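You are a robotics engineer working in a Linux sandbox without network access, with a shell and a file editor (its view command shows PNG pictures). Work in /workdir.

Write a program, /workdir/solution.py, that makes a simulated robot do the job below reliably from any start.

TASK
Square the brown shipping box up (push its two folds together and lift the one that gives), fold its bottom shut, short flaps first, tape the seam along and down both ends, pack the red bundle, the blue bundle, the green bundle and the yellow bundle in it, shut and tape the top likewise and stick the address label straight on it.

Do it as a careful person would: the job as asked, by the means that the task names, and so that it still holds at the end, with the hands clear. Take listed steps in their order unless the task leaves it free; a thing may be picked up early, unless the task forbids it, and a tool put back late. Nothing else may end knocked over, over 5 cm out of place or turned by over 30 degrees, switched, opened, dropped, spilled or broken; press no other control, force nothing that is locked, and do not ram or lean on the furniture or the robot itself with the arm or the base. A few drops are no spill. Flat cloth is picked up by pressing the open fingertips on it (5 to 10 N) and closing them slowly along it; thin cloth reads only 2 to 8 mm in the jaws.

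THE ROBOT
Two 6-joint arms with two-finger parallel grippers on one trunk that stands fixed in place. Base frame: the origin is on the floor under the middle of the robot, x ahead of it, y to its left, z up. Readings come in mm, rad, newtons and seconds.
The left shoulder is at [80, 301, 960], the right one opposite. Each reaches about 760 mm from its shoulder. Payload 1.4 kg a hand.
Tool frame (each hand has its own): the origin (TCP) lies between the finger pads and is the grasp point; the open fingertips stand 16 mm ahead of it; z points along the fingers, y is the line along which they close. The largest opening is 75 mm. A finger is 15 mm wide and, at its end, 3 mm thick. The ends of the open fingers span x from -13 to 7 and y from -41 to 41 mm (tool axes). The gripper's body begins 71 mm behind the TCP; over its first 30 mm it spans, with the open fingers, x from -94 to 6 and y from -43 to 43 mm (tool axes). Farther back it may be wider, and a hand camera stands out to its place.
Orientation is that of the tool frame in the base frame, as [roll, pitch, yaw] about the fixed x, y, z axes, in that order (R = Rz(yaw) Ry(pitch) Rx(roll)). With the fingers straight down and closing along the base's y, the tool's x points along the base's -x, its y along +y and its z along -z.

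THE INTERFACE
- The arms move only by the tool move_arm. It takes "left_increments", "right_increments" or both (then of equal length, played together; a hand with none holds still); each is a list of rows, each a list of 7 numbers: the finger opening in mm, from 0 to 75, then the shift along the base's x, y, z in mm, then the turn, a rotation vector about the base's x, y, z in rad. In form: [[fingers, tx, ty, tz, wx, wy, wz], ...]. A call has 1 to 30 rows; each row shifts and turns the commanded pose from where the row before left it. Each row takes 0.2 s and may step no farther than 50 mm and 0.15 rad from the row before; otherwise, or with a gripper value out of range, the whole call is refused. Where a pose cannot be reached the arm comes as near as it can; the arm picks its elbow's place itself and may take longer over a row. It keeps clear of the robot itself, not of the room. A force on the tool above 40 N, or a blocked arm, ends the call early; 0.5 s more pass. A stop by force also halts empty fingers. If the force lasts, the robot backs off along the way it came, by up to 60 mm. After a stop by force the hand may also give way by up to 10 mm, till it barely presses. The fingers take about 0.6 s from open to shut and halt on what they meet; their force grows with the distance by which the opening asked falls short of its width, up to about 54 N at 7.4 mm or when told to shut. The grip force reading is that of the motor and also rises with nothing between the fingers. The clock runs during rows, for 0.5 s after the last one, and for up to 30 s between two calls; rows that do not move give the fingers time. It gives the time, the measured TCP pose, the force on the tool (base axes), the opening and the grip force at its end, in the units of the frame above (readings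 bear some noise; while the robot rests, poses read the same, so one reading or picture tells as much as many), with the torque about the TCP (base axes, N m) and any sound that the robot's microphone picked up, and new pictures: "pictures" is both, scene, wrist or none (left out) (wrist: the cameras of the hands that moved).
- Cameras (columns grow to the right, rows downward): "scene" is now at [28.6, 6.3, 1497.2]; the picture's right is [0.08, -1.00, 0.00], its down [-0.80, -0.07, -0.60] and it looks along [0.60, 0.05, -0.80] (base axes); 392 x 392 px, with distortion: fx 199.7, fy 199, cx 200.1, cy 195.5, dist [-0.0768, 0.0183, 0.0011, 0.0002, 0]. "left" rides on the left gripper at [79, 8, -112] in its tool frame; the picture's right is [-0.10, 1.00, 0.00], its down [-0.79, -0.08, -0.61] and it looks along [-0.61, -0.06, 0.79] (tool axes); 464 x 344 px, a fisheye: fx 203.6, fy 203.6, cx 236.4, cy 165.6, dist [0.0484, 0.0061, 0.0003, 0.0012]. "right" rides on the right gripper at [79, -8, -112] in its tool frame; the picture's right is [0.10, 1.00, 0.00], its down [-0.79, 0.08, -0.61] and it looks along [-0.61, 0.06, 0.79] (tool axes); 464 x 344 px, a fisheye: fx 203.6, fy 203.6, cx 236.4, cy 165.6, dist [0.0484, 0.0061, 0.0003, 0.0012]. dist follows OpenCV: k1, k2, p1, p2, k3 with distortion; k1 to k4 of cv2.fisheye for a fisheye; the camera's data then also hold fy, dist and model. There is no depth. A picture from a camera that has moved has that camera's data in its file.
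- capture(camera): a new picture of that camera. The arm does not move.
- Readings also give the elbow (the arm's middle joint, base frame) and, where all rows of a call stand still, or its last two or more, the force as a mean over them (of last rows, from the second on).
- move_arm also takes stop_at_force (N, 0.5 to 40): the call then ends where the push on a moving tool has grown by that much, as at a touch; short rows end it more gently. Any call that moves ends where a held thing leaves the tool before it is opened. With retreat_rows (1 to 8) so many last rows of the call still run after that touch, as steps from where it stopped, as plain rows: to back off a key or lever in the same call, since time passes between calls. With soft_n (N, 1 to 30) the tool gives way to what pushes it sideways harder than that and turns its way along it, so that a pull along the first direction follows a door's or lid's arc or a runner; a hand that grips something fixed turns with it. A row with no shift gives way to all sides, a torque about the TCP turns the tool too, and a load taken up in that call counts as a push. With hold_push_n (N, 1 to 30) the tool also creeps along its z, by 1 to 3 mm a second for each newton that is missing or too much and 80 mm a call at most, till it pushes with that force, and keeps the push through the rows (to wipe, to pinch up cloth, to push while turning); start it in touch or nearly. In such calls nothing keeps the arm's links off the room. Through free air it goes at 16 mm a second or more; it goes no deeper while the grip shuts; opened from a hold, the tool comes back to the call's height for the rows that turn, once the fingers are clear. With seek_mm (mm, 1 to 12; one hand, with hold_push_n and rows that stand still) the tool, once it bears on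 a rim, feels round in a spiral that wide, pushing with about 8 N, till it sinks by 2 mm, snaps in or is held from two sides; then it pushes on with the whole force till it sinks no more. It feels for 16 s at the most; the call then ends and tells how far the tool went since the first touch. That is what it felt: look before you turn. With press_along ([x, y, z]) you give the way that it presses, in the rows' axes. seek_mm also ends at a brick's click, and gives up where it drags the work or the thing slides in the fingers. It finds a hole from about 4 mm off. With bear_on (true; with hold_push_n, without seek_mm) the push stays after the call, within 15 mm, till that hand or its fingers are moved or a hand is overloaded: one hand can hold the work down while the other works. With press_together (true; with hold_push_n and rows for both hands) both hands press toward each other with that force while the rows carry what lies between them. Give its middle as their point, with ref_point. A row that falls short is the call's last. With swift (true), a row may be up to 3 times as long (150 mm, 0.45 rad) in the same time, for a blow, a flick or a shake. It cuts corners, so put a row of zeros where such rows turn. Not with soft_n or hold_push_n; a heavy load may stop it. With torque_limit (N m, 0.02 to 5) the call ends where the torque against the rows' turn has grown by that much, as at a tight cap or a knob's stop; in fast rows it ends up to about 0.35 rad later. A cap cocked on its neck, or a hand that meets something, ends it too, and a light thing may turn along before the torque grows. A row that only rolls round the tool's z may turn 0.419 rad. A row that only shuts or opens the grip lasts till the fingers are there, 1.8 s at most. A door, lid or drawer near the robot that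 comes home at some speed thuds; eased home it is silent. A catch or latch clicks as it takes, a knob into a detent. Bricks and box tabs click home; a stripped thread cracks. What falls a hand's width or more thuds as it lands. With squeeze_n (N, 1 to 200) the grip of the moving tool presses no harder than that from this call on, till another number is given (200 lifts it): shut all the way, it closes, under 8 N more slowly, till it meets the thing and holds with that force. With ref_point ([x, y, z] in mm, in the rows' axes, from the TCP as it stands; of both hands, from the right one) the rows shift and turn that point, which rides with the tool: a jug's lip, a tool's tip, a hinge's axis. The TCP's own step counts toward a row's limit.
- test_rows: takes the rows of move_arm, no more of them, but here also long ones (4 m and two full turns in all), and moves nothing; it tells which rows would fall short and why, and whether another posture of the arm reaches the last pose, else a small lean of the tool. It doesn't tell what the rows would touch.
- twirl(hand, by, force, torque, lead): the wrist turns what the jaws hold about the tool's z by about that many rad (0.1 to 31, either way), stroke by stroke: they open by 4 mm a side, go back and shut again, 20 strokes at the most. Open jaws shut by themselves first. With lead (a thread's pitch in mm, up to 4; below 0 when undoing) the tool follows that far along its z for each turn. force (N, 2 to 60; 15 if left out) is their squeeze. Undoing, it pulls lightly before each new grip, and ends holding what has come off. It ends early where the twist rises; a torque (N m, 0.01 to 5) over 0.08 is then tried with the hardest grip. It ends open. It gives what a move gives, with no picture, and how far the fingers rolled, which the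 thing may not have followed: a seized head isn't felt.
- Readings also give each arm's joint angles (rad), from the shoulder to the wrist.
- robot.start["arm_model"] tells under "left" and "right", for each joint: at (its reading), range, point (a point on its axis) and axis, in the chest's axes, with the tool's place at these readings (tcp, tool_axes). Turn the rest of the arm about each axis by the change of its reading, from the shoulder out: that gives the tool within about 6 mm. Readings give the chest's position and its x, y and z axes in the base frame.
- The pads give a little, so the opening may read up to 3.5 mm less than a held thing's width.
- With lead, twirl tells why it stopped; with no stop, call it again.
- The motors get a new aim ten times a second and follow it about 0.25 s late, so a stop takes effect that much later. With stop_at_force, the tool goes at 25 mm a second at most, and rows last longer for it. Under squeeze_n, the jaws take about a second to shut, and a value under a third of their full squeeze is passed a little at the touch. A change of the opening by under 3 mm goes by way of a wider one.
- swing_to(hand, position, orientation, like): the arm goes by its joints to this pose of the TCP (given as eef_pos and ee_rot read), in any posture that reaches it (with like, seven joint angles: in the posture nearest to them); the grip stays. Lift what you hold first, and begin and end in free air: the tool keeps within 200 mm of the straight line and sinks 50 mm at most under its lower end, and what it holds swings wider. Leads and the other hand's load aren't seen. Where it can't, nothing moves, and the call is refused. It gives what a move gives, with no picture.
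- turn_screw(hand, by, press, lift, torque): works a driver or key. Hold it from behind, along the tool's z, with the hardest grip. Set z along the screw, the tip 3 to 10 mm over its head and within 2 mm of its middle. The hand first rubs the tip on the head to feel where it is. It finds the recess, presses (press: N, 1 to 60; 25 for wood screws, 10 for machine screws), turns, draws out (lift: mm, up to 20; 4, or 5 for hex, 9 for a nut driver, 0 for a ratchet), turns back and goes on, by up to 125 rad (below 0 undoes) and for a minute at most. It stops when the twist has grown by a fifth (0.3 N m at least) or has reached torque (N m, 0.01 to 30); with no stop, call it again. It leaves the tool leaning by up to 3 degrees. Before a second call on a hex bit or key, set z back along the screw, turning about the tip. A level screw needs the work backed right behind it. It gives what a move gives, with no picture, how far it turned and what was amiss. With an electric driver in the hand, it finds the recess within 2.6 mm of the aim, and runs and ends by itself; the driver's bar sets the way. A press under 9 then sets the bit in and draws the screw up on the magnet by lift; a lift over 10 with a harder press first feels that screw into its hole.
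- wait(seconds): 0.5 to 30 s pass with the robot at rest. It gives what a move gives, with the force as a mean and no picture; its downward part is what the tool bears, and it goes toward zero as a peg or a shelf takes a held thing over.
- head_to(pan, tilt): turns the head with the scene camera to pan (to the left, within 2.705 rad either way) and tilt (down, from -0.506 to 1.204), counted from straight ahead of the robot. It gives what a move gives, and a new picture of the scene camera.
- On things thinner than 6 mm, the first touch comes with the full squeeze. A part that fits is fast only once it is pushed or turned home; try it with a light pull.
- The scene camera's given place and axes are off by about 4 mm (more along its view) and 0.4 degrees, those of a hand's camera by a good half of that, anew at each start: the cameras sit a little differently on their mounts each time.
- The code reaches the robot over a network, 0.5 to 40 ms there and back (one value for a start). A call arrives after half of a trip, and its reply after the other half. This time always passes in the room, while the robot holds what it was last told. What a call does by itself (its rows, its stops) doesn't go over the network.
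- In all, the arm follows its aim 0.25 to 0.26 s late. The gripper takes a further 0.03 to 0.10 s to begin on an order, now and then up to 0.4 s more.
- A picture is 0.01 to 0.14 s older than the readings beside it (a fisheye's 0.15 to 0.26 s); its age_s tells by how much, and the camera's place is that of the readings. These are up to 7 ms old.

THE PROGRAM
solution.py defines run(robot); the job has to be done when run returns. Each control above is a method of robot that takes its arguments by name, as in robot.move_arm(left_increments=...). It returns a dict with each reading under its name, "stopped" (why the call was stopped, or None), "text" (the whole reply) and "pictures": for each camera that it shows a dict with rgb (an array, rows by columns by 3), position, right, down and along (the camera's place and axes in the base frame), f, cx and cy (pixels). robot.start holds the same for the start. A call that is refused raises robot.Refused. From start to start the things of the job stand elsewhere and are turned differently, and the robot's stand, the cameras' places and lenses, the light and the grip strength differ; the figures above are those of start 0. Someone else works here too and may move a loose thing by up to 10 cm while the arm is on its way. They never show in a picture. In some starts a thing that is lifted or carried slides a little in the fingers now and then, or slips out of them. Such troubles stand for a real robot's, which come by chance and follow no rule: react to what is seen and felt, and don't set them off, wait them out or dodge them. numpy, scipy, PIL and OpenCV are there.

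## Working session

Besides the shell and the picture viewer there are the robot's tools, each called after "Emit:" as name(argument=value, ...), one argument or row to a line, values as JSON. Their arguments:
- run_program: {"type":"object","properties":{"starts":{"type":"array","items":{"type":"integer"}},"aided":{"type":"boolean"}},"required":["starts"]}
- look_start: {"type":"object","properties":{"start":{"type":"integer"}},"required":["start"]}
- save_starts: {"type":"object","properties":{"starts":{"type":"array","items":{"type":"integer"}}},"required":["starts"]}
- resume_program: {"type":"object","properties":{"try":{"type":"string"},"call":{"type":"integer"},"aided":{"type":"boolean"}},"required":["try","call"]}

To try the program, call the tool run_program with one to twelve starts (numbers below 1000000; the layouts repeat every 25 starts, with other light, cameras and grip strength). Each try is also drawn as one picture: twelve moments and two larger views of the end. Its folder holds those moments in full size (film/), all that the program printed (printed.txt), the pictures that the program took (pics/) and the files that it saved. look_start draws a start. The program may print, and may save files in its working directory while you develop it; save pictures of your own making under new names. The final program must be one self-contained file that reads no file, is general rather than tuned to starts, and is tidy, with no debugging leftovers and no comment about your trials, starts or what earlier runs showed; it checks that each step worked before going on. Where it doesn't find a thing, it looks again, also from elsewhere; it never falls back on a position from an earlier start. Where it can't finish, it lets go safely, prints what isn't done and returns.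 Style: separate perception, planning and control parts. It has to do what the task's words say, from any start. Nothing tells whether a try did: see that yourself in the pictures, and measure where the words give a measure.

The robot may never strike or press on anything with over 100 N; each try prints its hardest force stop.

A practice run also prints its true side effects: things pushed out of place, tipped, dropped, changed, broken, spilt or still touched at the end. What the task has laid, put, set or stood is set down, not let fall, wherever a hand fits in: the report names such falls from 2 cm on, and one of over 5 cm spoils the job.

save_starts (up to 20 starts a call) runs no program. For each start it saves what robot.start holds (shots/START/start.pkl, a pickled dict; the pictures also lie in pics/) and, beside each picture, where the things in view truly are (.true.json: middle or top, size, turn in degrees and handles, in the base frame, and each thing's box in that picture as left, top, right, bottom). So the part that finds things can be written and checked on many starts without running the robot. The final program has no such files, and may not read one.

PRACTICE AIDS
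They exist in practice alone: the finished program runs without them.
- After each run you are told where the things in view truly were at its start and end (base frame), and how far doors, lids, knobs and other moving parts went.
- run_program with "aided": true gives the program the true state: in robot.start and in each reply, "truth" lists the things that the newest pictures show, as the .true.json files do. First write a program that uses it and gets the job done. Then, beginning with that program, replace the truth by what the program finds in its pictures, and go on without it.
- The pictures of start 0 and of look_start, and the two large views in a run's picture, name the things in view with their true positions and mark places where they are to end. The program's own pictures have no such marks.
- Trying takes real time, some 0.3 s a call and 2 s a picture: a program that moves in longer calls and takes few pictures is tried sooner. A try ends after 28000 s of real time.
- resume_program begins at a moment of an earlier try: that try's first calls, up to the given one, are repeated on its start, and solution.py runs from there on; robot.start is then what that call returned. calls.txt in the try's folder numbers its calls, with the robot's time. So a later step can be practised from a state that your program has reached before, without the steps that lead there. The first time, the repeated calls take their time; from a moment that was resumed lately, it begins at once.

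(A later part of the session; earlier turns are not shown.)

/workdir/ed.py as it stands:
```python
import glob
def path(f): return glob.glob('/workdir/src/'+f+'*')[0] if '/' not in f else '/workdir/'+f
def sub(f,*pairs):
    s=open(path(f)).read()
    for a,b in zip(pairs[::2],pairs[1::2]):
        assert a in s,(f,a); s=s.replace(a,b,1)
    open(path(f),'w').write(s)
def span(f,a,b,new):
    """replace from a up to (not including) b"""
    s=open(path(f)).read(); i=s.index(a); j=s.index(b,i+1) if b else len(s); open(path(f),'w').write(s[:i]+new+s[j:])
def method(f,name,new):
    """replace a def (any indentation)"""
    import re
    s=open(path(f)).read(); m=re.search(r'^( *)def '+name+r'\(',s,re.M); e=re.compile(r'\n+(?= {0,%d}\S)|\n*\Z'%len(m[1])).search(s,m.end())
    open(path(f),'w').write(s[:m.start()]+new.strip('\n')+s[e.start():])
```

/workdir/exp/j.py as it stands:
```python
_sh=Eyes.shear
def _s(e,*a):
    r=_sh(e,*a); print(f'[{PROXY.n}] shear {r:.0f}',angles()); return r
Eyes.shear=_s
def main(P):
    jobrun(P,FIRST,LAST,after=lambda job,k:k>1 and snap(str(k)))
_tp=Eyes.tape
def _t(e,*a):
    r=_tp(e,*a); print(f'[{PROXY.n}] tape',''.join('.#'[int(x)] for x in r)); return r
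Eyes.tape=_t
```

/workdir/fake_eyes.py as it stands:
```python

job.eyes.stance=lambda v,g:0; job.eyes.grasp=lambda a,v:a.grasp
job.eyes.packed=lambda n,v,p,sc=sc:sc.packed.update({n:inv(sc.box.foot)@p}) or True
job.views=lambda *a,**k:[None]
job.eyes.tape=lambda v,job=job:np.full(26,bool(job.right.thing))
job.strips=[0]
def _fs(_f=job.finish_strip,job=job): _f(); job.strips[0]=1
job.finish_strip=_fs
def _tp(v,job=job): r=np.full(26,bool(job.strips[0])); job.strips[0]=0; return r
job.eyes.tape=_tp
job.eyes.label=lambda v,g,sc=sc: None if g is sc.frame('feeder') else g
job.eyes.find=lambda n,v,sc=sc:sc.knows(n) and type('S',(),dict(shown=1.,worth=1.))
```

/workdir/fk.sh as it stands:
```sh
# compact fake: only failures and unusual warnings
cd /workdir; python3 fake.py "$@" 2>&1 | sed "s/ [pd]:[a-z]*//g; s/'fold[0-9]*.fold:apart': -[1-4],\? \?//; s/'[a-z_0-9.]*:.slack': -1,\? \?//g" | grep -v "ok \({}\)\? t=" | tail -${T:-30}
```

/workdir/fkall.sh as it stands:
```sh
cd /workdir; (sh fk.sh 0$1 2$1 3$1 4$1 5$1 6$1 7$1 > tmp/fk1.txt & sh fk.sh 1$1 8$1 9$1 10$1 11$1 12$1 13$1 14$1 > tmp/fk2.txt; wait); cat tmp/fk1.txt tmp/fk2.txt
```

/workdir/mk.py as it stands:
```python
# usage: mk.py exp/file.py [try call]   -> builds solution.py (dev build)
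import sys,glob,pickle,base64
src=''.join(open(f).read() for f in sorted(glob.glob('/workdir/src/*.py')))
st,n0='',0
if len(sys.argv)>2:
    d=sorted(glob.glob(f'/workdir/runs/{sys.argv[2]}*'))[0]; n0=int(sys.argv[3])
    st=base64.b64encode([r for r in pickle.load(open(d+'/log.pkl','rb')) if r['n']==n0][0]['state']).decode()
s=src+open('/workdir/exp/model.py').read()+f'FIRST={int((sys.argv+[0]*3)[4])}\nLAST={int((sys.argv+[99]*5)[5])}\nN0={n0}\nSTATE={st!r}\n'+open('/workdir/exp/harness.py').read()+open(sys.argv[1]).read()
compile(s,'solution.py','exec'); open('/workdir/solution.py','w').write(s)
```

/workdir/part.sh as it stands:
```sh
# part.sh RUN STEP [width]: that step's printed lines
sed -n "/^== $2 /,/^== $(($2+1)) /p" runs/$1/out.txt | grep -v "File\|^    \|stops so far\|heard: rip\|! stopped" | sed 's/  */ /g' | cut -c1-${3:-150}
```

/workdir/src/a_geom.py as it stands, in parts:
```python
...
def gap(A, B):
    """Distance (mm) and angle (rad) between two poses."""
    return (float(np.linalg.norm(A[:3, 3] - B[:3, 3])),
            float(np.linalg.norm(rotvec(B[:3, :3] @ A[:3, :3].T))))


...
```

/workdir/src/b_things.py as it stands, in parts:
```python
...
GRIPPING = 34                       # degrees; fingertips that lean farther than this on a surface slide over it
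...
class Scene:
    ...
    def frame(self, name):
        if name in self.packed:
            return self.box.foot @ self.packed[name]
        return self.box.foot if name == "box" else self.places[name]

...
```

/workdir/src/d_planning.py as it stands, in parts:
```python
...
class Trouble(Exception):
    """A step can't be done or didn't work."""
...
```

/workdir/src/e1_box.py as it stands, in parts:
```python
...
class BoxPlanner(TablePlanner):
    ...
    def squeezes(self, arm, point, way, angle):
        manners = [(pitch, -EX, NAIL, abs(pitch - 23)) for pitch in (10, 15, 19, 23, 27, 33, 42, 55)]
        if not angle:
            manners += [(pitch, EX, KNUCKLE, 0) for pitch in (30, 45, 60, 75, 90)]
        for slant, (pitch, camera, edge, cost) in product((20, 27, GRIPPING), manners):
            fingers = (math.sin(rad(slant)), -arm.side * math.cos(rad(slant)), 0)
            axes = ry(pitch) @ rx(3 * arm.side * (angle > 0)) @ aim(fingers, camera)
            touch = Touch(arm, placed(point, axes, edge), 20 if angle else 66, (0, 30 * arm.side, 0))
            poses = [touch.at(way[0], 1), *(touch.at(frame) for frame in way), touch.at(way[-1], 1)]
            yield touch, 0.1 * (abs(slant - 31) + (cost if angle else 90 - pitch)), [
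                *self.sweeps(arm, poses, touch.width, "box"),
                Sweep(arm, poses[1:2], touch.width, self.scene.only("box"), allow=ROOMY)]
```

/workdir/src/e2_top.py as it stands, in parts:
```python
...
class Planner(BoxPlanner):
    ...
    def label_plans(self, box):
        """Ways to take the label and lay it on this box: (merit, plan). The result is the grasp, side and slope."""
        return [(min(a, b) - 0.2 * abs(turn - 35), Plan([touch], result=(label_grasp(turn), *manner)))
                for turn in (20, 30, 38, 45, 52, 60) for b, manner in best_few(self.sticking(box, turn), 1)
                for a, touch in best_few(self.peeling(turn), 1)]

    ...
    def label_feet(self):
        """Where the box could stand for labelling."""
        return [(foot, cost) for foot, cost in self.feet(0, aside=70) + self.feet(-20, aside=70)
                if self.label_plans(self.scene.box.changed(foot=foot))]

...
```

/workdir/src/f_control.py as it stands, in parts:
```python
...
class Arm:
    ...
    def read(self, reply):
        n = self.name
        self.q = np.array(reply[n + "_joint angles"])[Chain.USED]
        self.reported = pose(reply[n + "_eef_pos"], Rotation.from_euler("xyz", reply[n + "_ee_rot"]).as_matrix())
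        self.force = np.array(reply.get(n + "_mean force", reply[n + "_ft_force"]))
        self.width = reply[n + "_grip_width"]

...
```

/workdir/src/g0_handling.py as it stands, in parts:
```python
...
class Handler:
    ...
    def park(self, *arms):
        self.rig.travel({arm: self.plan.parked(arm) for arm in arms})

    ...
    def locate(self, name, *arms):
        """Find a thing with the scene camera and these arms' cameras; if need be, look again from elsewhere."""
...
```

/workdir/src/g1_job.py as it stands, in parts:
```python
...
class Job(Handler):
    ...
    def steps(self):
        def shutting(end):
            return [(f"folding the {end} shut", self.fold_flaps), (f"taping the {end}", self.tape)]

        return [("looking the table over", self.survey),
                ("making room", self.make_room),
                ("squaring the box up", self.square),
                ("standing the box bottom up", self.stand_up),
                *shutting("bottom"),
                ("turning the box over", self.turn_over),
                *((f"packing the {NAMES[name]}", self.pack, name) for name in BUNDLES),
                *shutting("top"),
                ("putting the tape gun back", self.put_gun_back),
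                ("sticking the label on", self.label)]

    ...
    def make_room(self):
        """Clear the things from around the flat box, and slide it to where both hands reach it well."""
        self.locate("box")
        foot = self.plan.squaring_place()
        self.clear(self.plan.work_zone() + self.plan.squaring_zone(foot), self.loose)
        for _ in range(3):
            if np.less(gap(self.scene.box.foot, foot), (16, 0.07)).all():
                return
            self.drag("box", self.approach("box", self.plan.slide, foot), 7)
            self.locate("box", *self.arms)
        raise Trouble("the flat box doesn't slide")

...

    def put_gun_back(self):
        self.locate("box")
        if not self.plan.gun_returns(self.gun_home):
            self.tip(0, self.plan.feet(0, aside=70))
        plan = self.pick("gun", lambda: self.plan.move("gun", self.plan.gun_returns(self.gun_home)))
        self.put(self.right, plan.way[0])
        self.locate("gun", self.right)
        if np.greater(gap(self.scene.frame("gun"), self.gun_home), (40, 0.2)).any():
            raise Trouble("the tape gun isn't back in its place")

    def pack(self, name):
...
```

```bash
cd /workdir && cat src/b_things.py src/c3_eyes.py
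```

```text
# ============================================================================
# Shapes of the things (mm)
# ============================================================================
TABLE = 740.0
BUNDLES = ("red", "blue", "green", "yellow")
NAMES = {"box": "box", "gun": "tape gun", "feeder": "label feeder", **{c: c + " bundle" for c in BUNDLES}}
HANDS = ("left", "right")
OPEN, SHUT = 75.0, 0.0              # of the jaws
EASE = np.zeros(3)                  # no push
DOWN = aim(-EZ, -EX)                # tool axes with the fingers straight down
TIP = vec(0, 0, 16)                 # between the fingertips, in the tool frame
NAIL = vec(6, 0, 16)                # the fingertips' edge on the camera side
KNUCKLE = vec(-13, 0, 16)           # and on the other side
RIGHT_NAIL = NAIL - EY * OPEN / 2
GRIPPING = 34                       # degrees; fingertips that lean farther than this on a surface slide over it
ROLLER = vec(235, -30, 0)           # in the tape gun's frame: origin in the handle, x toward the head


class Block:
    """A cuboid part of a thing."""
    UNIT = lattice((-1, 1), (-1, 1), (-1, 1))

    def __init__(self, place, size, colour=None):
        self.place = pose(place) if len(place) == 3 else place
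        self.half, self.colour = np.asarray(size, float) / 2, colour

    def at(self, frame):
        return type(self)(frame @ self.place, 2 * self.half, self.colour)

    def corners(self):
        return apply(self.place, self.UNIT * self.half)

    def filling(self, spacing=18):
        points = apply(self.place, lattice(*(np.linspace(-h, h, 2 + int(2 * h / spacing)) for h in self.half)))
        return np.vstack([self.corners(), points[self.distance(points) < 0.1]])

    def excess(self, local):
        return np.abs(local) - self.half

    def distance(self, points):
        d = self.excess(apply(inv(self.place), points))
        return np.sqrt((np.maximum(d, 0) ** 2).sum(-1)) + np.minimum(d.max(-1), 0)


class Drum(Block):
    """A round part, with its axis along z."""
    UNIT = np.array([(math.cos(a), math.sin(a), z) for a in np.arange(20) * np.pi / 10 for z in (-1, 1)])

    def excess(self, local):
        return np.stack([np.hypot(local[..., 0], local[..., 1]), np.abs(local[..., 2])], -1) - self.half[1:]


def bundle_parts(colour):
    return [Block((0, 0, 0), (135, 45, 34)), *(Block((0, y, 0), (38, 0, 34), colour) for y in (-22.5, 22.5)),
            Block((-9, 0, 17), (117, 43, 0), "white"), Drum((45, 0, 17), (44, 44, 0), "white"),
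            Block((0, 0, 17), (38, 45, 0), colour), Block((-57, 0, 17), (7, 40, 0), colour)]


LABEL = Block((0, 0, 0), (114, 76, 0), "white")
LEAFLET = Block(pose(R=ry(29)) @ pose((0, 0, 151.5)), (0, 422, 303))
PARTS = {
    "table": [Block((360, 0, -25), (720, 1300, 50))],
    "leaflet": [LEAFLET],
    "feeder": [Block((27, 0, -38), (118, 120, 74), "dark"), LABEL],
    "gun": [Block((135, -20, -27), (230, 25, 4)), Block((225, -15, 0), (25, 40, 54)), Drum(ROLLER, (24, 24, 54)),
            Drum((129, 27, 0), (110, 110, 48), "orange"), Drum((129, 27, 25), (76, 76, 2), "blue"),
            Block((0, 0, 0), (122, 22, 32), "blue")],
    **{colour: bundle_parts(colour) for colour in BUNDLES},
}
BODY = [Block((40, 0, 760), (250, 870, 200)), Drum((-45, 0, 1200), (70, 70, 700))]


class Carton:
    """The box, in the frame of its foot on the table. Its middle has x along the seam, z toward the upper flaps."""
    LENGTH, WIDTH, HEIGHT, FLAP, CARD = 248.0, 178.0, 102.0, 86.0, 4.0
    OPEN, AJAR, SHUT = (0, 0, 0, 0), (88, 88, 51, 51), (90, 90, 90, 90)   # flaps at +x, -x, +y, -y
    HINGES = [pose(R=rz(turn)) @ pose((out, 0, up))
              for turn, out, up in ((0, 122, 47), (180, 122, 47), (90, 87, 51), (-90, 87, 51))]
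    LYING = ry(-90) @ rz(-90)       # on a long wall, with the z end toward the robot
    FLAT = 2.0                      # the angle between the walls at a fold, before squaring

    def __init__(self, foot, stance=np.eye(3), shear=90.0, upper=OPEN, lower=OPEN):
        self.foot, self.stance, self.shear, self.upper, self.lower = foot, stance, shear, upper, lower
        panels = [p.at(pose(R=stance)) for p in self.panels()]
        height = -min(p.corners()[:, 2].min() for p in panels)
        self.parts = [p.at(pose(EZ * height)) for p in panels]
        self.middle = pose(EZ * height, stance)
        self.lid = self.middle @ pose(EZ * (self.HEIGHT + self.CARD) / 2)      # the middle of the shut upper face
        self.yaw = bearing(foot[:3, 0])

    def changed(self, **changes):
        fields = {k: getattr(self, k) for k in ("foot", "stance", "shear", "upper", "lower")}
        return Carton(**{**fields, **changes})

    def bent(self, k, angle):
        return self.changed(upper=(*self.upper[:k], angle, *self.upper[k + 1:]))

    def panels(self):
        lean = rz(self.shear - 90)
        for k, hinge in enumerate(self.HINGES):
            out = hinge[:3, 0]
            inside = pose(120 * out, lean @ hinge[:3, :3]) if k < 2 else pose(lean @ out * 85, hinge[:3, :3])
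            wall, span = inside @ pose(EX * self.CARD / 2), (174 if k < 2 else 244)
            yield Block(wall, (self.CARD, span, 2 * hinge[2, 3]), "brown")
            for end, angle in ((np.eye(3), self.upper[k]), (rx(180), self.lower[k])):
                flap = wall @ pose(R=end) @ pose(EZ * hinge[2, 3], ry(-angle)) @ pose(EZ * self.FLAP / 2)
                yield Block(flap, (self.CARD, span - 8, self.FLAP), "brown")

    def raised(self, shear):
        """The lying box at another shear, with the wall that it lies on where it is."""
        slide = 85 * (math.cos(rad(self.shear)) - math.cos(rad(shear)))
        return self.changed(foot=self.foot @ pose(EY * slide), shear=shear)

    def settled(self):
        """The same box; if it stands on an end, described from the end that is up."""
        if abs(self.stance[2, 2]) < 0.9:
            return self
        foot = self.foot @ pose(R=rz(wrap(bearing(self.stance[:, 0]) + 45, 180) - 45))
        ends = (self.shear, self.upper, self.lower) if self.stance[2, 2] > 0 else (180 - self.shear, self.lower, self.upper)
        return Carton(foot, np.eye(3), *ends)

    def flap(self, k, angle):
        """The frame of upper flap k when folded in by angle: z from its hinge to its rim, x outward."""
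        return self.middle @ self.HINGES[k] @ pose(R=ry(-angle))


FLAT_BOX = Carton(pose(), Carton.LYING, Carton.FLAT)


class Scene:
    """Where the things were last seen or put."""

    def __init__(self):
        self.places = {"table": pose((200, 0, TABLE + 85))}     # till it is seen: the table with all that is on it
        self.box, self.packed = None, {}                        # packed things lie in the frame of the box's foot

    def knows(self, name):
        return self.box is not None if name == "box" else name in self.places or name in self.packed

    def frame(self, name):
        if name in self.packed:
            return self.box.foot @ self.packed[name]
        return self.box.foot if name == "box" else self.places[name]

    def parts(self, name):
        return (self.box or FLAT_BOX).parts if name == "box" else PARTS[name]

    def put(self, name, place):
        if name == "box":
            self.box = (self.box or FLAT_BOX).changed(foot=place)
        else:
            self.places[name] = place

    def only(self, *names):
        return [p.at(self.frame(name)) for name in names if self.knows(name) for p in self.parts(name)]

    def blocks(self, *without):
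        return self.only(*(name for name in (*self.places, "box") if name not in without))


@lru_cache(64)
def hand_outline(width):
    """Points on the fingers, the gripper's body and the camera, in the tool frame."""
    parts = []
    for s in np.linspace(0, 1, 8):
        across = vec(width / 2, width / 2 + 3 + 27 * s)
        parts.append(lattice(np.linspace(-13 - 77 * s, 6, 2 + int(6 * s)), np.r_[across, -across], [16 - 71 * s]))
    parts.append(lattice(np.linspace(-94, 6, 7), np.linspace(-45, 45, 6), [-71, -101]))
    turn = np.linspace(0, 2 * np.pi, 10, endpoint=False)
    parts += [np.c_[34 * np.cos(turn) - 44, 34 * np.sin(turn), np.full(10, z)] for z in (-118, -135)]
    parts.append(lattice([73, 97], [-14, 0, 14], [-103, -127]))
    parts.append(lattice(np.arange(10, 70, 12), [-5, 5], [-118]))
    return np.vstack(parts)


LIMB_RADII = np.r_[np.full(6, 45.0), np.full(6, 38.0), 42, 42, 36]


def limb_outline(points, axes, sense):
    """Middles of balls that fill the upper arm (the first six), the forearm and the wrist."""
    s = np.linspace(0, 1, 6, endpoint=False)[:, None]
    shoulder, elbow, knuckle, wrist = (points[..., k:k + 1, :] for k in (1, 2, 3, 4))
    motor = wrist - 45 * sense * axes[..., 4:5, :]
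    return np.concatenate([shoulder + s * (elbow - shoulder), elbow + s * (knuckle - elbow), knuckle, wrist, motor], -2)


# ============================================================================
# Perception: keeping the scene up to date
# ============================================================================
class Eyes:
    """Finds the things in views and notes them in the scene."""
    # where on the table a thing is sought: height of its frame, middle and half size of the region, turns
    REGIONS = {"box": ((260, 0, 0), (400, 520), range(-45, 46, 5)),
               "gun": ((300, -300, 29), (380, 420), range(0, 360, 10)),
               "feeder": ((280, -380, 75), (340, 340), range(-60, 61, 10)),
               **{colour: ((300, 230, 17), (340, 460), range(0, 360, 15)) for colour in BUNDLES}}
    SURE = {"box": 0.7, "gun": 0.45, "feeder": 0.6, **{colour: 0.42 for colour in BUNDLES}}

    def __init__(self, scene):
        self.scene = scene

    def survey(self, view):
        """Find the furniture, in a view that the arms keep out of."""
        self.scene.places.update(table=find_table(view), leaflet=find_leaflet(view))

    def find(self, name, views):
        """Fit a thing where it is thought to be, else search for it. Gives the sighting, if there is one."""
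        scene = self.scene
        parts, others = scene.parts(name), scene.blocks(name, "table")
        middle, half, turns = self.REGIONS[name]
        around, expected = scene.places["table"] @ pose(middle), None
        if scene.knows(name):
            expected = Sighting(views, lambda: parts, scene.frame(name), others)
            if name == "box":
                around, half = scene.frame(name), (380, 380)
        sightings = [expected] if expected else []
        confirmed = expected and expected.worth > self.SURE[name] + 0.12 and (
            name == "box" or expected.shown > 0.6 and gap(expected.place, scene.frame(name))[0] < 25)
        if not confirmed:
            guesses = [place for view in views for place in likely_places(view, parts, around, half, turns, others)]
            sightings += [Sighting(views, lambda: parts, guess, others) for guess in guesses]
        best = max(sightings, key=lambda s: s.worth * (0.5 + 0.5 * s.shown) + 0.08 * (s is expected))
        if best.worth < self.SURE[name] or (best is not expected and best.shown < 0.5):
            return None
        scene.put(name, best.place)
        return best

    def stance(self, views, guesses):
        """Which of some guessed boxes is there."""
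        others = self.scene.blocks("box", "table")
        sightings = [Sighting(views, lambda: box.parts, box.foot, others) for box in guesses]
        best = int(np.argmax([s.worth for s in sightings]))
        self.scene.box = guesses[best].changed(foot=sightings[best].place)
        return best

    @staticmethod
    def grasp(arm, views):
        """The tool's pose in the frame of what it holds, which may have slid between the pads."""
        pads = pose(R=rx(90))
        parts = [part.at(inv(pads)) for part in arm.held]
        sighting = Sighting(views, lambda: parts, arm.pose @ pads)
        return arm.grasp @ pads @ inv(sighting.place) @ arm.pose if sighting.worth > 0.4 else arm.grasp

    def packed(self, name, views, place):
        """Whether a bundle shows in the box, near the place."""
        sighting = Sighting(views, lambda: PARTS[name], place)
        local = inv(self.scene.box.foot) @ sighting.place
        if sighting.worth > 0.25 and (np.abs(local[:2, 3]) < (100, 70)).all():
            self.scene.packed[name] = local
        return name in self.scene.packed

    def tape(self, view):
        """Where tape shows over the seam: at points from the lid's far end to some way down the near wall."""
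        box = self.scene.box
        seam = np.vstack([lattice(np.arange(110, -111, -10), [0], [0]), lattice([-box.LENGTH / 2], [0], (-14, -24, -34))])
        points = apply(box.foot @ box.lid, seam[:, None] + np.outer((-6, 6, -65, -50, 50, 65), EY))
        strength = np.abs(chroma(view.sample(points, view.balanced)))
        return strength[:, :2].min(1) > 1.25 * np.median(strength[:, 2:], axis=1)

    @staticmethod
    def label(views, guess):
        """The label's frame, if it shows near the guess."""
        sighting = Sighting(views, lambda: [LABEL], guess)
        return sighting.place if sighting.worth > 0.5 else None

    def shear(self, views, guesses):
        """Fit the box with the angle between its walls left open, from the best of some guessed boxes."""
        def fit(box):
            return Sighting(views, lambda a: box.changed(shear=a).parts, box.foot, others, [box.shear], [4])

        others = self.scene.blocks("box", "table")
        best = max(map(fit, guesses), key=lambda s: s.worth)
        self.scene.box = guesses[0].changed(foot=best.place, shear=best.unknowns[0])
        return self.scene.box.shear
```

```bash
cd /workdir && sh part.sh 053_start0 9; sh part.sh 055_start8 10; sh part.sh 055_start8 7; sh part.sh 055_start8 12 | tail -12; cat fake.py | head -80
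```

```text
== 9 packing the green bundle [327] t=546
[329] see1 box [425 82] -23 moved7 tilt90
[335] see2 green [696 242] -97 moved7 err[-4 3 -1] 
[345] see1 green [537 247] -129 moved15 err[-8 -3 6] 
[350] see2 green [541 255] -134 moved9 err[-4 5 1] 
[361] see1 green [569 296] -141 moved24 err[13 15 -4] 
[364] see2 green [548 281] -137 moved26 err[-8 0 0] 
[367] see2 green [546 283] -138 moved3 err[-10 2 -1] 
[375] see1 box [429 87] -26 moved6 err[-5 1 1] kb90 kt6 lb90 lw88 tilt90
[385] t=620.0 9: kbf=90 ktf=6 kw=92 box[406.0, 5.0, 793.0] yaw152.0 tilt90 ftf=-0 lbf=90 ltf=-1 lw=88 rtf=-1 rw=88
== 10 packing the yellow bundle [385] t=620
== 10 packing the yellow bundle [426] t=661
[428] see1 box [444 75] -28 moved6 tilt90
[434] see2 yellow [653 382] -155 moved6 err[-4 -4 0] 
[447] see1 yellow [572 354] 158 moved7 err[-3 -7 1] 
[451] see2 yellow [574 357] 157 moved4 err[-1 -4 0] 
[460] see1 box [445 76] -28 moved2 err[ 2 -6 1] fb90 lb90 lw88 tilt90
[471] t=716.1 10: ktf=0 kw=92 box[406.0, 2.0, 792.0] yaw151.0 tilt90 fbf=90 ftf=0 lbf=90 ltf=-1 lw=88 rtf=-1 rw=88
== 11 folding the top shut [471] t=716
== 7 packing the red bundle [311] t=512
[313] see1 box [444 23] -3 moved1 tilt90
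[314] see1 box [443 24] -2 moved2 tilt90
[316] see1 box NOT FOUND kb90 fb90 rb90 tilt90
[319] see2 box [443 26] -1 moved2 err[ 4 -2 1] kb90 fb90 rb90 tilt90
[328] see1 red NOT FOUND 
[339] see2 red [553 399] -138 moved5 err[-7 -8 0] 
[352] see1 red [490 332] -175 moved13 err[-2 -7 -1] 
[356] see2 red [492 335] -174 moved4 err[ 0 -4 0] 
[362] see1 box [430 80] -26 moved11 err[ 4 -5 1] kb90 lb90 lw88 tilt90
[374] t=595.1 7: kbf=90 ktf=0 kw=92 box[394.0, 7.0, 792.0] yaw152.0 tilt90 ftf=0 lbf=90 ltf=-0 lw=88 rtf=-1 rw=88
== 8 packing the blue bundle [374] t=595
 [680] ! heard: snap
[689] see1 box [432 18] -26 moved2 tilt90
[690] tape #########################.
[691] see1 box [433 18] -27 moved1 tilt90
[692] see1 gun [ 222 -508] 31 moved9 err[-2 -7 -1] 
[696] see2 gun [ 224 -506] 33 moved3 err[ 0 -5 1] 
[704] see1 box [433 18] -27 moved0 err[ 3 -6 0] kt90 fb90 ft90 lb90 lt90 lw88 rt90 tilt90
[706] see1 box [433 19] -26 moved1 err[ 3 -5 1] kb90 kt90 ft90 lt90 rb90 rt90 tilt90
[709] see1 box [433 19] -27 moved0 err[ 3 -5 0] kb90 kt90 fb90 ft90 rb90 rt90 tilt90
Traceback (most recent call last):
<run_path>.Trouble: the tape parted too early
END call 730 real 1355 cpu 90
# planning check with an ideal robot and ideal eyes: fake.py LAYOUTS...
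exec(open('/workdir/dev.py').read())
import time,traceback
class Fake:
    Refused=RuntimeError
    def __init__(f): s=f.start=start(0); f.r=dict(s); f.C=chains(); f.m={h:np.array(s[h+'_joint angles'])[Chain.USED] for h in HANDS}; f.t=0
    def wait(f,seconds): f.t+=seconds; return f.r
    def head_to(f,**k): return f.r
    def move_arm(f,**k):
        for h,a in f.rig.arms.items():
            f.r[h+'_joint angles']=list(np.insert(a.aimed,2,0)); w=a.grip; S=f.rig.scene
            if w==0:
                n=a.thing or min(S.places,key=lambda n:gap(S.places[n],a.goal)[0])
                w=Handler.GRIPPED[n][0] if n in Handler.GRIPPED and (a.thing or gap(S.places[n],a.goal)[0]<70) else 2.6
            f.r[h+'_grip_width']=w
        f.t+=.5+.2*max(len(k.get(h+'_increments',[])) for h in HANDS); f.r.update(text='',stopped=None,heard='rip'); return f.r
def jitter(S,seed):
    R=np.random.default_rng(seed)
    for n in NAMES:
        old=S.frame(n)
        for _ in range(30):
            d=R.uniform(-1,1,3)*((45,45,90) if n in BUNDLES else (25,25,8)); S.put(n,nudged(old,*d))
            P=apply(S.frame(n),footprint(S.parts(n)))
            if clearance(P,0,S.blocks(n,'table'))>12 and (S.only('table')[0].distance(P*(1,1,0)+(0,0,735))<0).all() and np.hypot(*(S.frame(n)[:2,3]-(60,300 if n in BUNDLES else -300)))<700: break
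        else: S.put(n,old)
def rich(x):
    if isinstance(x,dict):
        d={k:rich(v) for k,v in x.items() if k!='__class'}
        if '__class' not in x: return d
        c=globals()[x['__class']]; o=c.__new__(c); o.__dict__.update(d); return o
    return type(x)(rich(v) for v in x) if isinstance(x,(list,tuple)) else x
def restore(job,run,call):
    L=[r for r in load(run) if r['n']<=call]; st=rich(pickle.loads(L[-1]['state']))
    for a in job.arms: a.__dict__.update(st[a.name])
    job.rig.head_mount=st['head']; job.scene.__dict__.update(st['scene']); job.__dict__.update(st['job']); return L
def go(i,seed=0,show=None,at=None):
    S=layout(i); f=Fake(); job=Job(f); f.rig=job.rig
    if seed: jitter(S,seed*100+i)
    job.scene.__dict__.update(S.__dict__); job.gun_home=S.places['gun']; sc=job.scene
    R=np.random.default_rng(i+seed*100)
    for a in job.arms: a.offsets=np.radians([.4,.4,.6,2.5,1,3])*R.normal(size=6); a.shift=R.normal(size=3)*(8,3,3)
    job.views=lambda *a,**k:[]; job.eyes.find=lambda n,v,*a,**k:sc.knows(n); log=[]
    def shear(v,g): sc.box=g[-1].raised(90) if g[-1].shear>60 else g[-1]; return sc.box.shear
    job.eyes.shear=shear; exec(open('/workdir/fake_eyes.py').read(),globals(),locals())
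    for m in('pick','drag'):
        def w(n,*a,_f=getattr(job,m),_m=m,**k): r=_f(n,*a,**k); log.append(_m[0]+':'+n[:3] if _m=='pick' or n=='box' else 'RAKE%.0f'%deg(math.acos(-a[0].touches[0].local[2,2]))); return r
        setattr(job,m,w)
    play=job.rig.play; warn={}
    def checked(tracks,*a,**k):
        st=[x for x in traceback.extract_stack() if 'src/' in x.filename]; n=max(map(len,tracks.values()))
        if st[-1].name!='travel':
            Q={a:np.array([tracks[a][min(i,len(tracks[a])-1)][0] if a in tracks else a.aimed for i in range(n)])[::-3] for a in job.arms}
            w={'apart':arms_apart(job.left,Q[job.left],job.right,Q[job.right]).min()}
            for a in tracks:
                p,r=a.outline(Q[a]); w[a.name[0]+'slack']=deg(a.chain.slack(Q[a]).min())-1; w[a.name[0]+'body']=arm_clearance(a,Q[a],[]).min()-5
                for nm in sc.places:
                    if nm!='table' and gap(sc.places[nm],a.goal)[0]>110: w[a.name[0]+nm]=clearance(p,r,sc.only(nm)).min()
            g=[x for x in st if 'src/g' in x.filename]; g=[x for x in g if 'g1' in x.filename][-1:]+g[-1:]
            for key,v in w.items():
                if v<0: key=f'{g[0].name}{g[0].lineno}.{g[1].name}:{key}'; warn[key]=min(warn.get(key,0),round(v))
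        return play(tracks,*a,**k) if False else play(tracks,**k)
    job.rig.play=checked
    job.rig.view=lambda *a,**k:None
    job.park(*job.arms); t0=time.process_time(); res='ok'; ims=[topview(sc,f'{i}/{seed}')]
    first,last=int(os.environ.get('FROM',1)),int(os.environ.get('TO',99)); ck=lambda k:f'/workdir/tmp/ck/{i}_{seed}_{k}.pkl'
    while first>1 and not os.path.exists(ck(first)): first-=1
    if first>1:
        A,s,j,f.r,f.t=pickle.load(open(ck(first),'rb')); sc.__dict__.update(s); job.__dict__.update(j)
        for a,d in zip(job.arms,A): a.__dict__.update(d)
    if at: restore(job,at[0],int(at[1])); first=int(at[2]); i=at[0]; f.move_arm()
    for k,(what,step,*args) in enumerate(job.steps()):
        if first<=k<=last:
            pickle.dump(([a.__dict__ for a in job.arms],sc.__dict__,{k:v for k,v in job.__dict__.items() if not callable(v) and k not in('rig','left','right','scene','eyes','plan','arms')},{k:v for k,v in f.r.items() if k!='pictures'},f.t),open(ck(k),'wb'))
            try: step(*args)
            except Trouble as e:
                res=f'FAIL {k} {what}: {e} @'+'<'.join(x.name+str(x.lineno) for x in traceback.extract_tb(e.__traceback__)[:0:-1] if 'src/g' in x.filename)+f' box{sc.box.foot[:2,3].round()} {sc.box.yaw:.0f}'
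                if 'room or reach' in str(e) and os.environ.get('WHY'):
                    for opts in FAILED[-int(os.environ['WHY']):]:
                        rank=sorted(((min(min(s.reach(),s.room()) for s in sw),n) for n,(_,_,sw) in enumerate(opts[:300])),reverse=True)
                        for v,n in rank[:2]:
```

```bash
cd /workdir && cp -r src bak/src_057 && cat > /tmp/e.py <<'EOF'
exec(open('/workdir/ed.py').read())
sub('e1','product((20, 27, GRIPPING), manners)','product((20, 27, GRIPPING, 44)[:3 if angle else 4], manners)',
 'yield touch, 0.1 * (abs(slant - 31) + (cost if angle else 90 - pitch)), [','yield touch, 0.1 * (abs(slant - 31) + (cost if angle else 90 - pitch)) + 12 * (slant > GRIPPING), [')
sub('g1','''                ("putting the tape gun back", self.put_gun_back),
                ("sticking the label on", self.label)]''','''                ("sticking the label on", self.label),
                ("putting the tape gun back", self.put_gun_back)]''',
'''    def put_gun_back(self):
        self.locate("box")
''','''    def gun_is_back(self, *arms):
        self.locate("gun", *arms)
        return np.less(gap(self.scene.frame("gun"), self.gun_home), (40, 0.25)).all()

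    def put_gun_back(self):
        self.park(*self.arms)
        if self.gun_is_back():
            return
        self.locate("box")
''','''        self.locate("gun", self.right)
        if np.greater(gap(self.scene.frame("gun"), self.gun_home), (40, 0.2)).any():
            raise Trouble("the tape gun isn't back in its place")
''','''        if not self.gun_is_back(self.right):
            raise Trouble("the tape gun isn't back in its place")
        self.park(*self.arms)
''','''        self.locate("box")
        if not self.plan.label_plans(self.scene.box):
''','''        self.locate("box")
        if not (self.plan.label_plans(self.scene.box) or self.plan.label_feet()):
            self.put_gun_back()
        if not self.plan.label_plans(self.scene.box):
''')
EOF
python3 /tmp/e.py; (FROM=12 sh fkall.sh); WHY=1 SHOW=4 TO=5 sh fk.sh 1; sed -n 80,120p fake.py
```

```text
1/0 FAIL 5 taping the bottom: there is no room or reach to take the tape gun @approach72<pick98<take_gun241<tape277 box[485.  25.] -25  t=195 cpu=4
1/0 FAIL 5 taping the bottom: there is no room or reach to take the tape gun @approach72<pick98<take_gun241<tape277 box[485.  25.] -25
    right opt0 sweep0 -63 slack j6:-22@3 table:3@3/[-13 -30  16] gun:-1@3/[-13  28  16]
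    {} t=195 cpu=13
                        for v,n in rank[:2]:
                            m,s=min(enumerate(opts[n][2]),key=lambda s:min(s[1].reach(),s[1].room())); res+=f'\n    {s.arm.name} opt{n} sweep{m} {v:.0f} '+culprit(s,sc)
                    res+='\n   '
                if 'free way' in str(e):
                    arm,a,b,o,op=ROUTES[-1]
                    for q in(a,b): res+=f'\n    {arm.name} {arm.pose_at(q)[:3,3].round()} q{np.degrees(q).round()} '+culprit(Sweep(arm,[arm.pose_at(q)],None,[],None),sc)+(f' apart {arms_apart(arm,q[None],o,op[None])}' if o else '')
                break
            if show==k: ims.append(topview(sc,what))
    print(f'{i}/{seed}',res,*log,warn or '',f't={f.t:.0f} cpu={time.process_time()-t0:.0f}',flush=True)
    if res!='ok': ims.append(topview(sc,'FAIL',dots=[a.outline(a.aimed)[0] for a in job.arms]))
    return job,(ims if len(ims)>1 else [])
FAILED=[]; _bf=best_few; os.makedirs('/workdir/tmp/ck',exist_ok=True)
_rt=route; ROUTES=[]
def route(arm,a,b,blocks,other=None,op=None):
    r=_rt(arm,a,b,blocks,other,op)
    if r is None: ROUTES.append((arm,a,b,other,op))
    return r
def best_few(o,*a):
    o=list(o); r=_bf(o,*a)
    if not r: FAILED.append(o); del FAILED[:-10]
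    return r
def one(a): return go(0,at=a.split(':'))[1] if ':' in a else go(*map(int,a.split('/')),show=int(os.environ.get('SHOW',-1)))[1]
if __name__=='__main__':
    import multiprocessing as mp
    ims=sum(mp.Pool(2).map(one,sys.argv[1:],1),[])
    if ims: save('a',grid(ims[-16:],4),.85)
```

```bash
cd /workdir && python3 mk.py exp/j.py && echo built
```

```text
built
```

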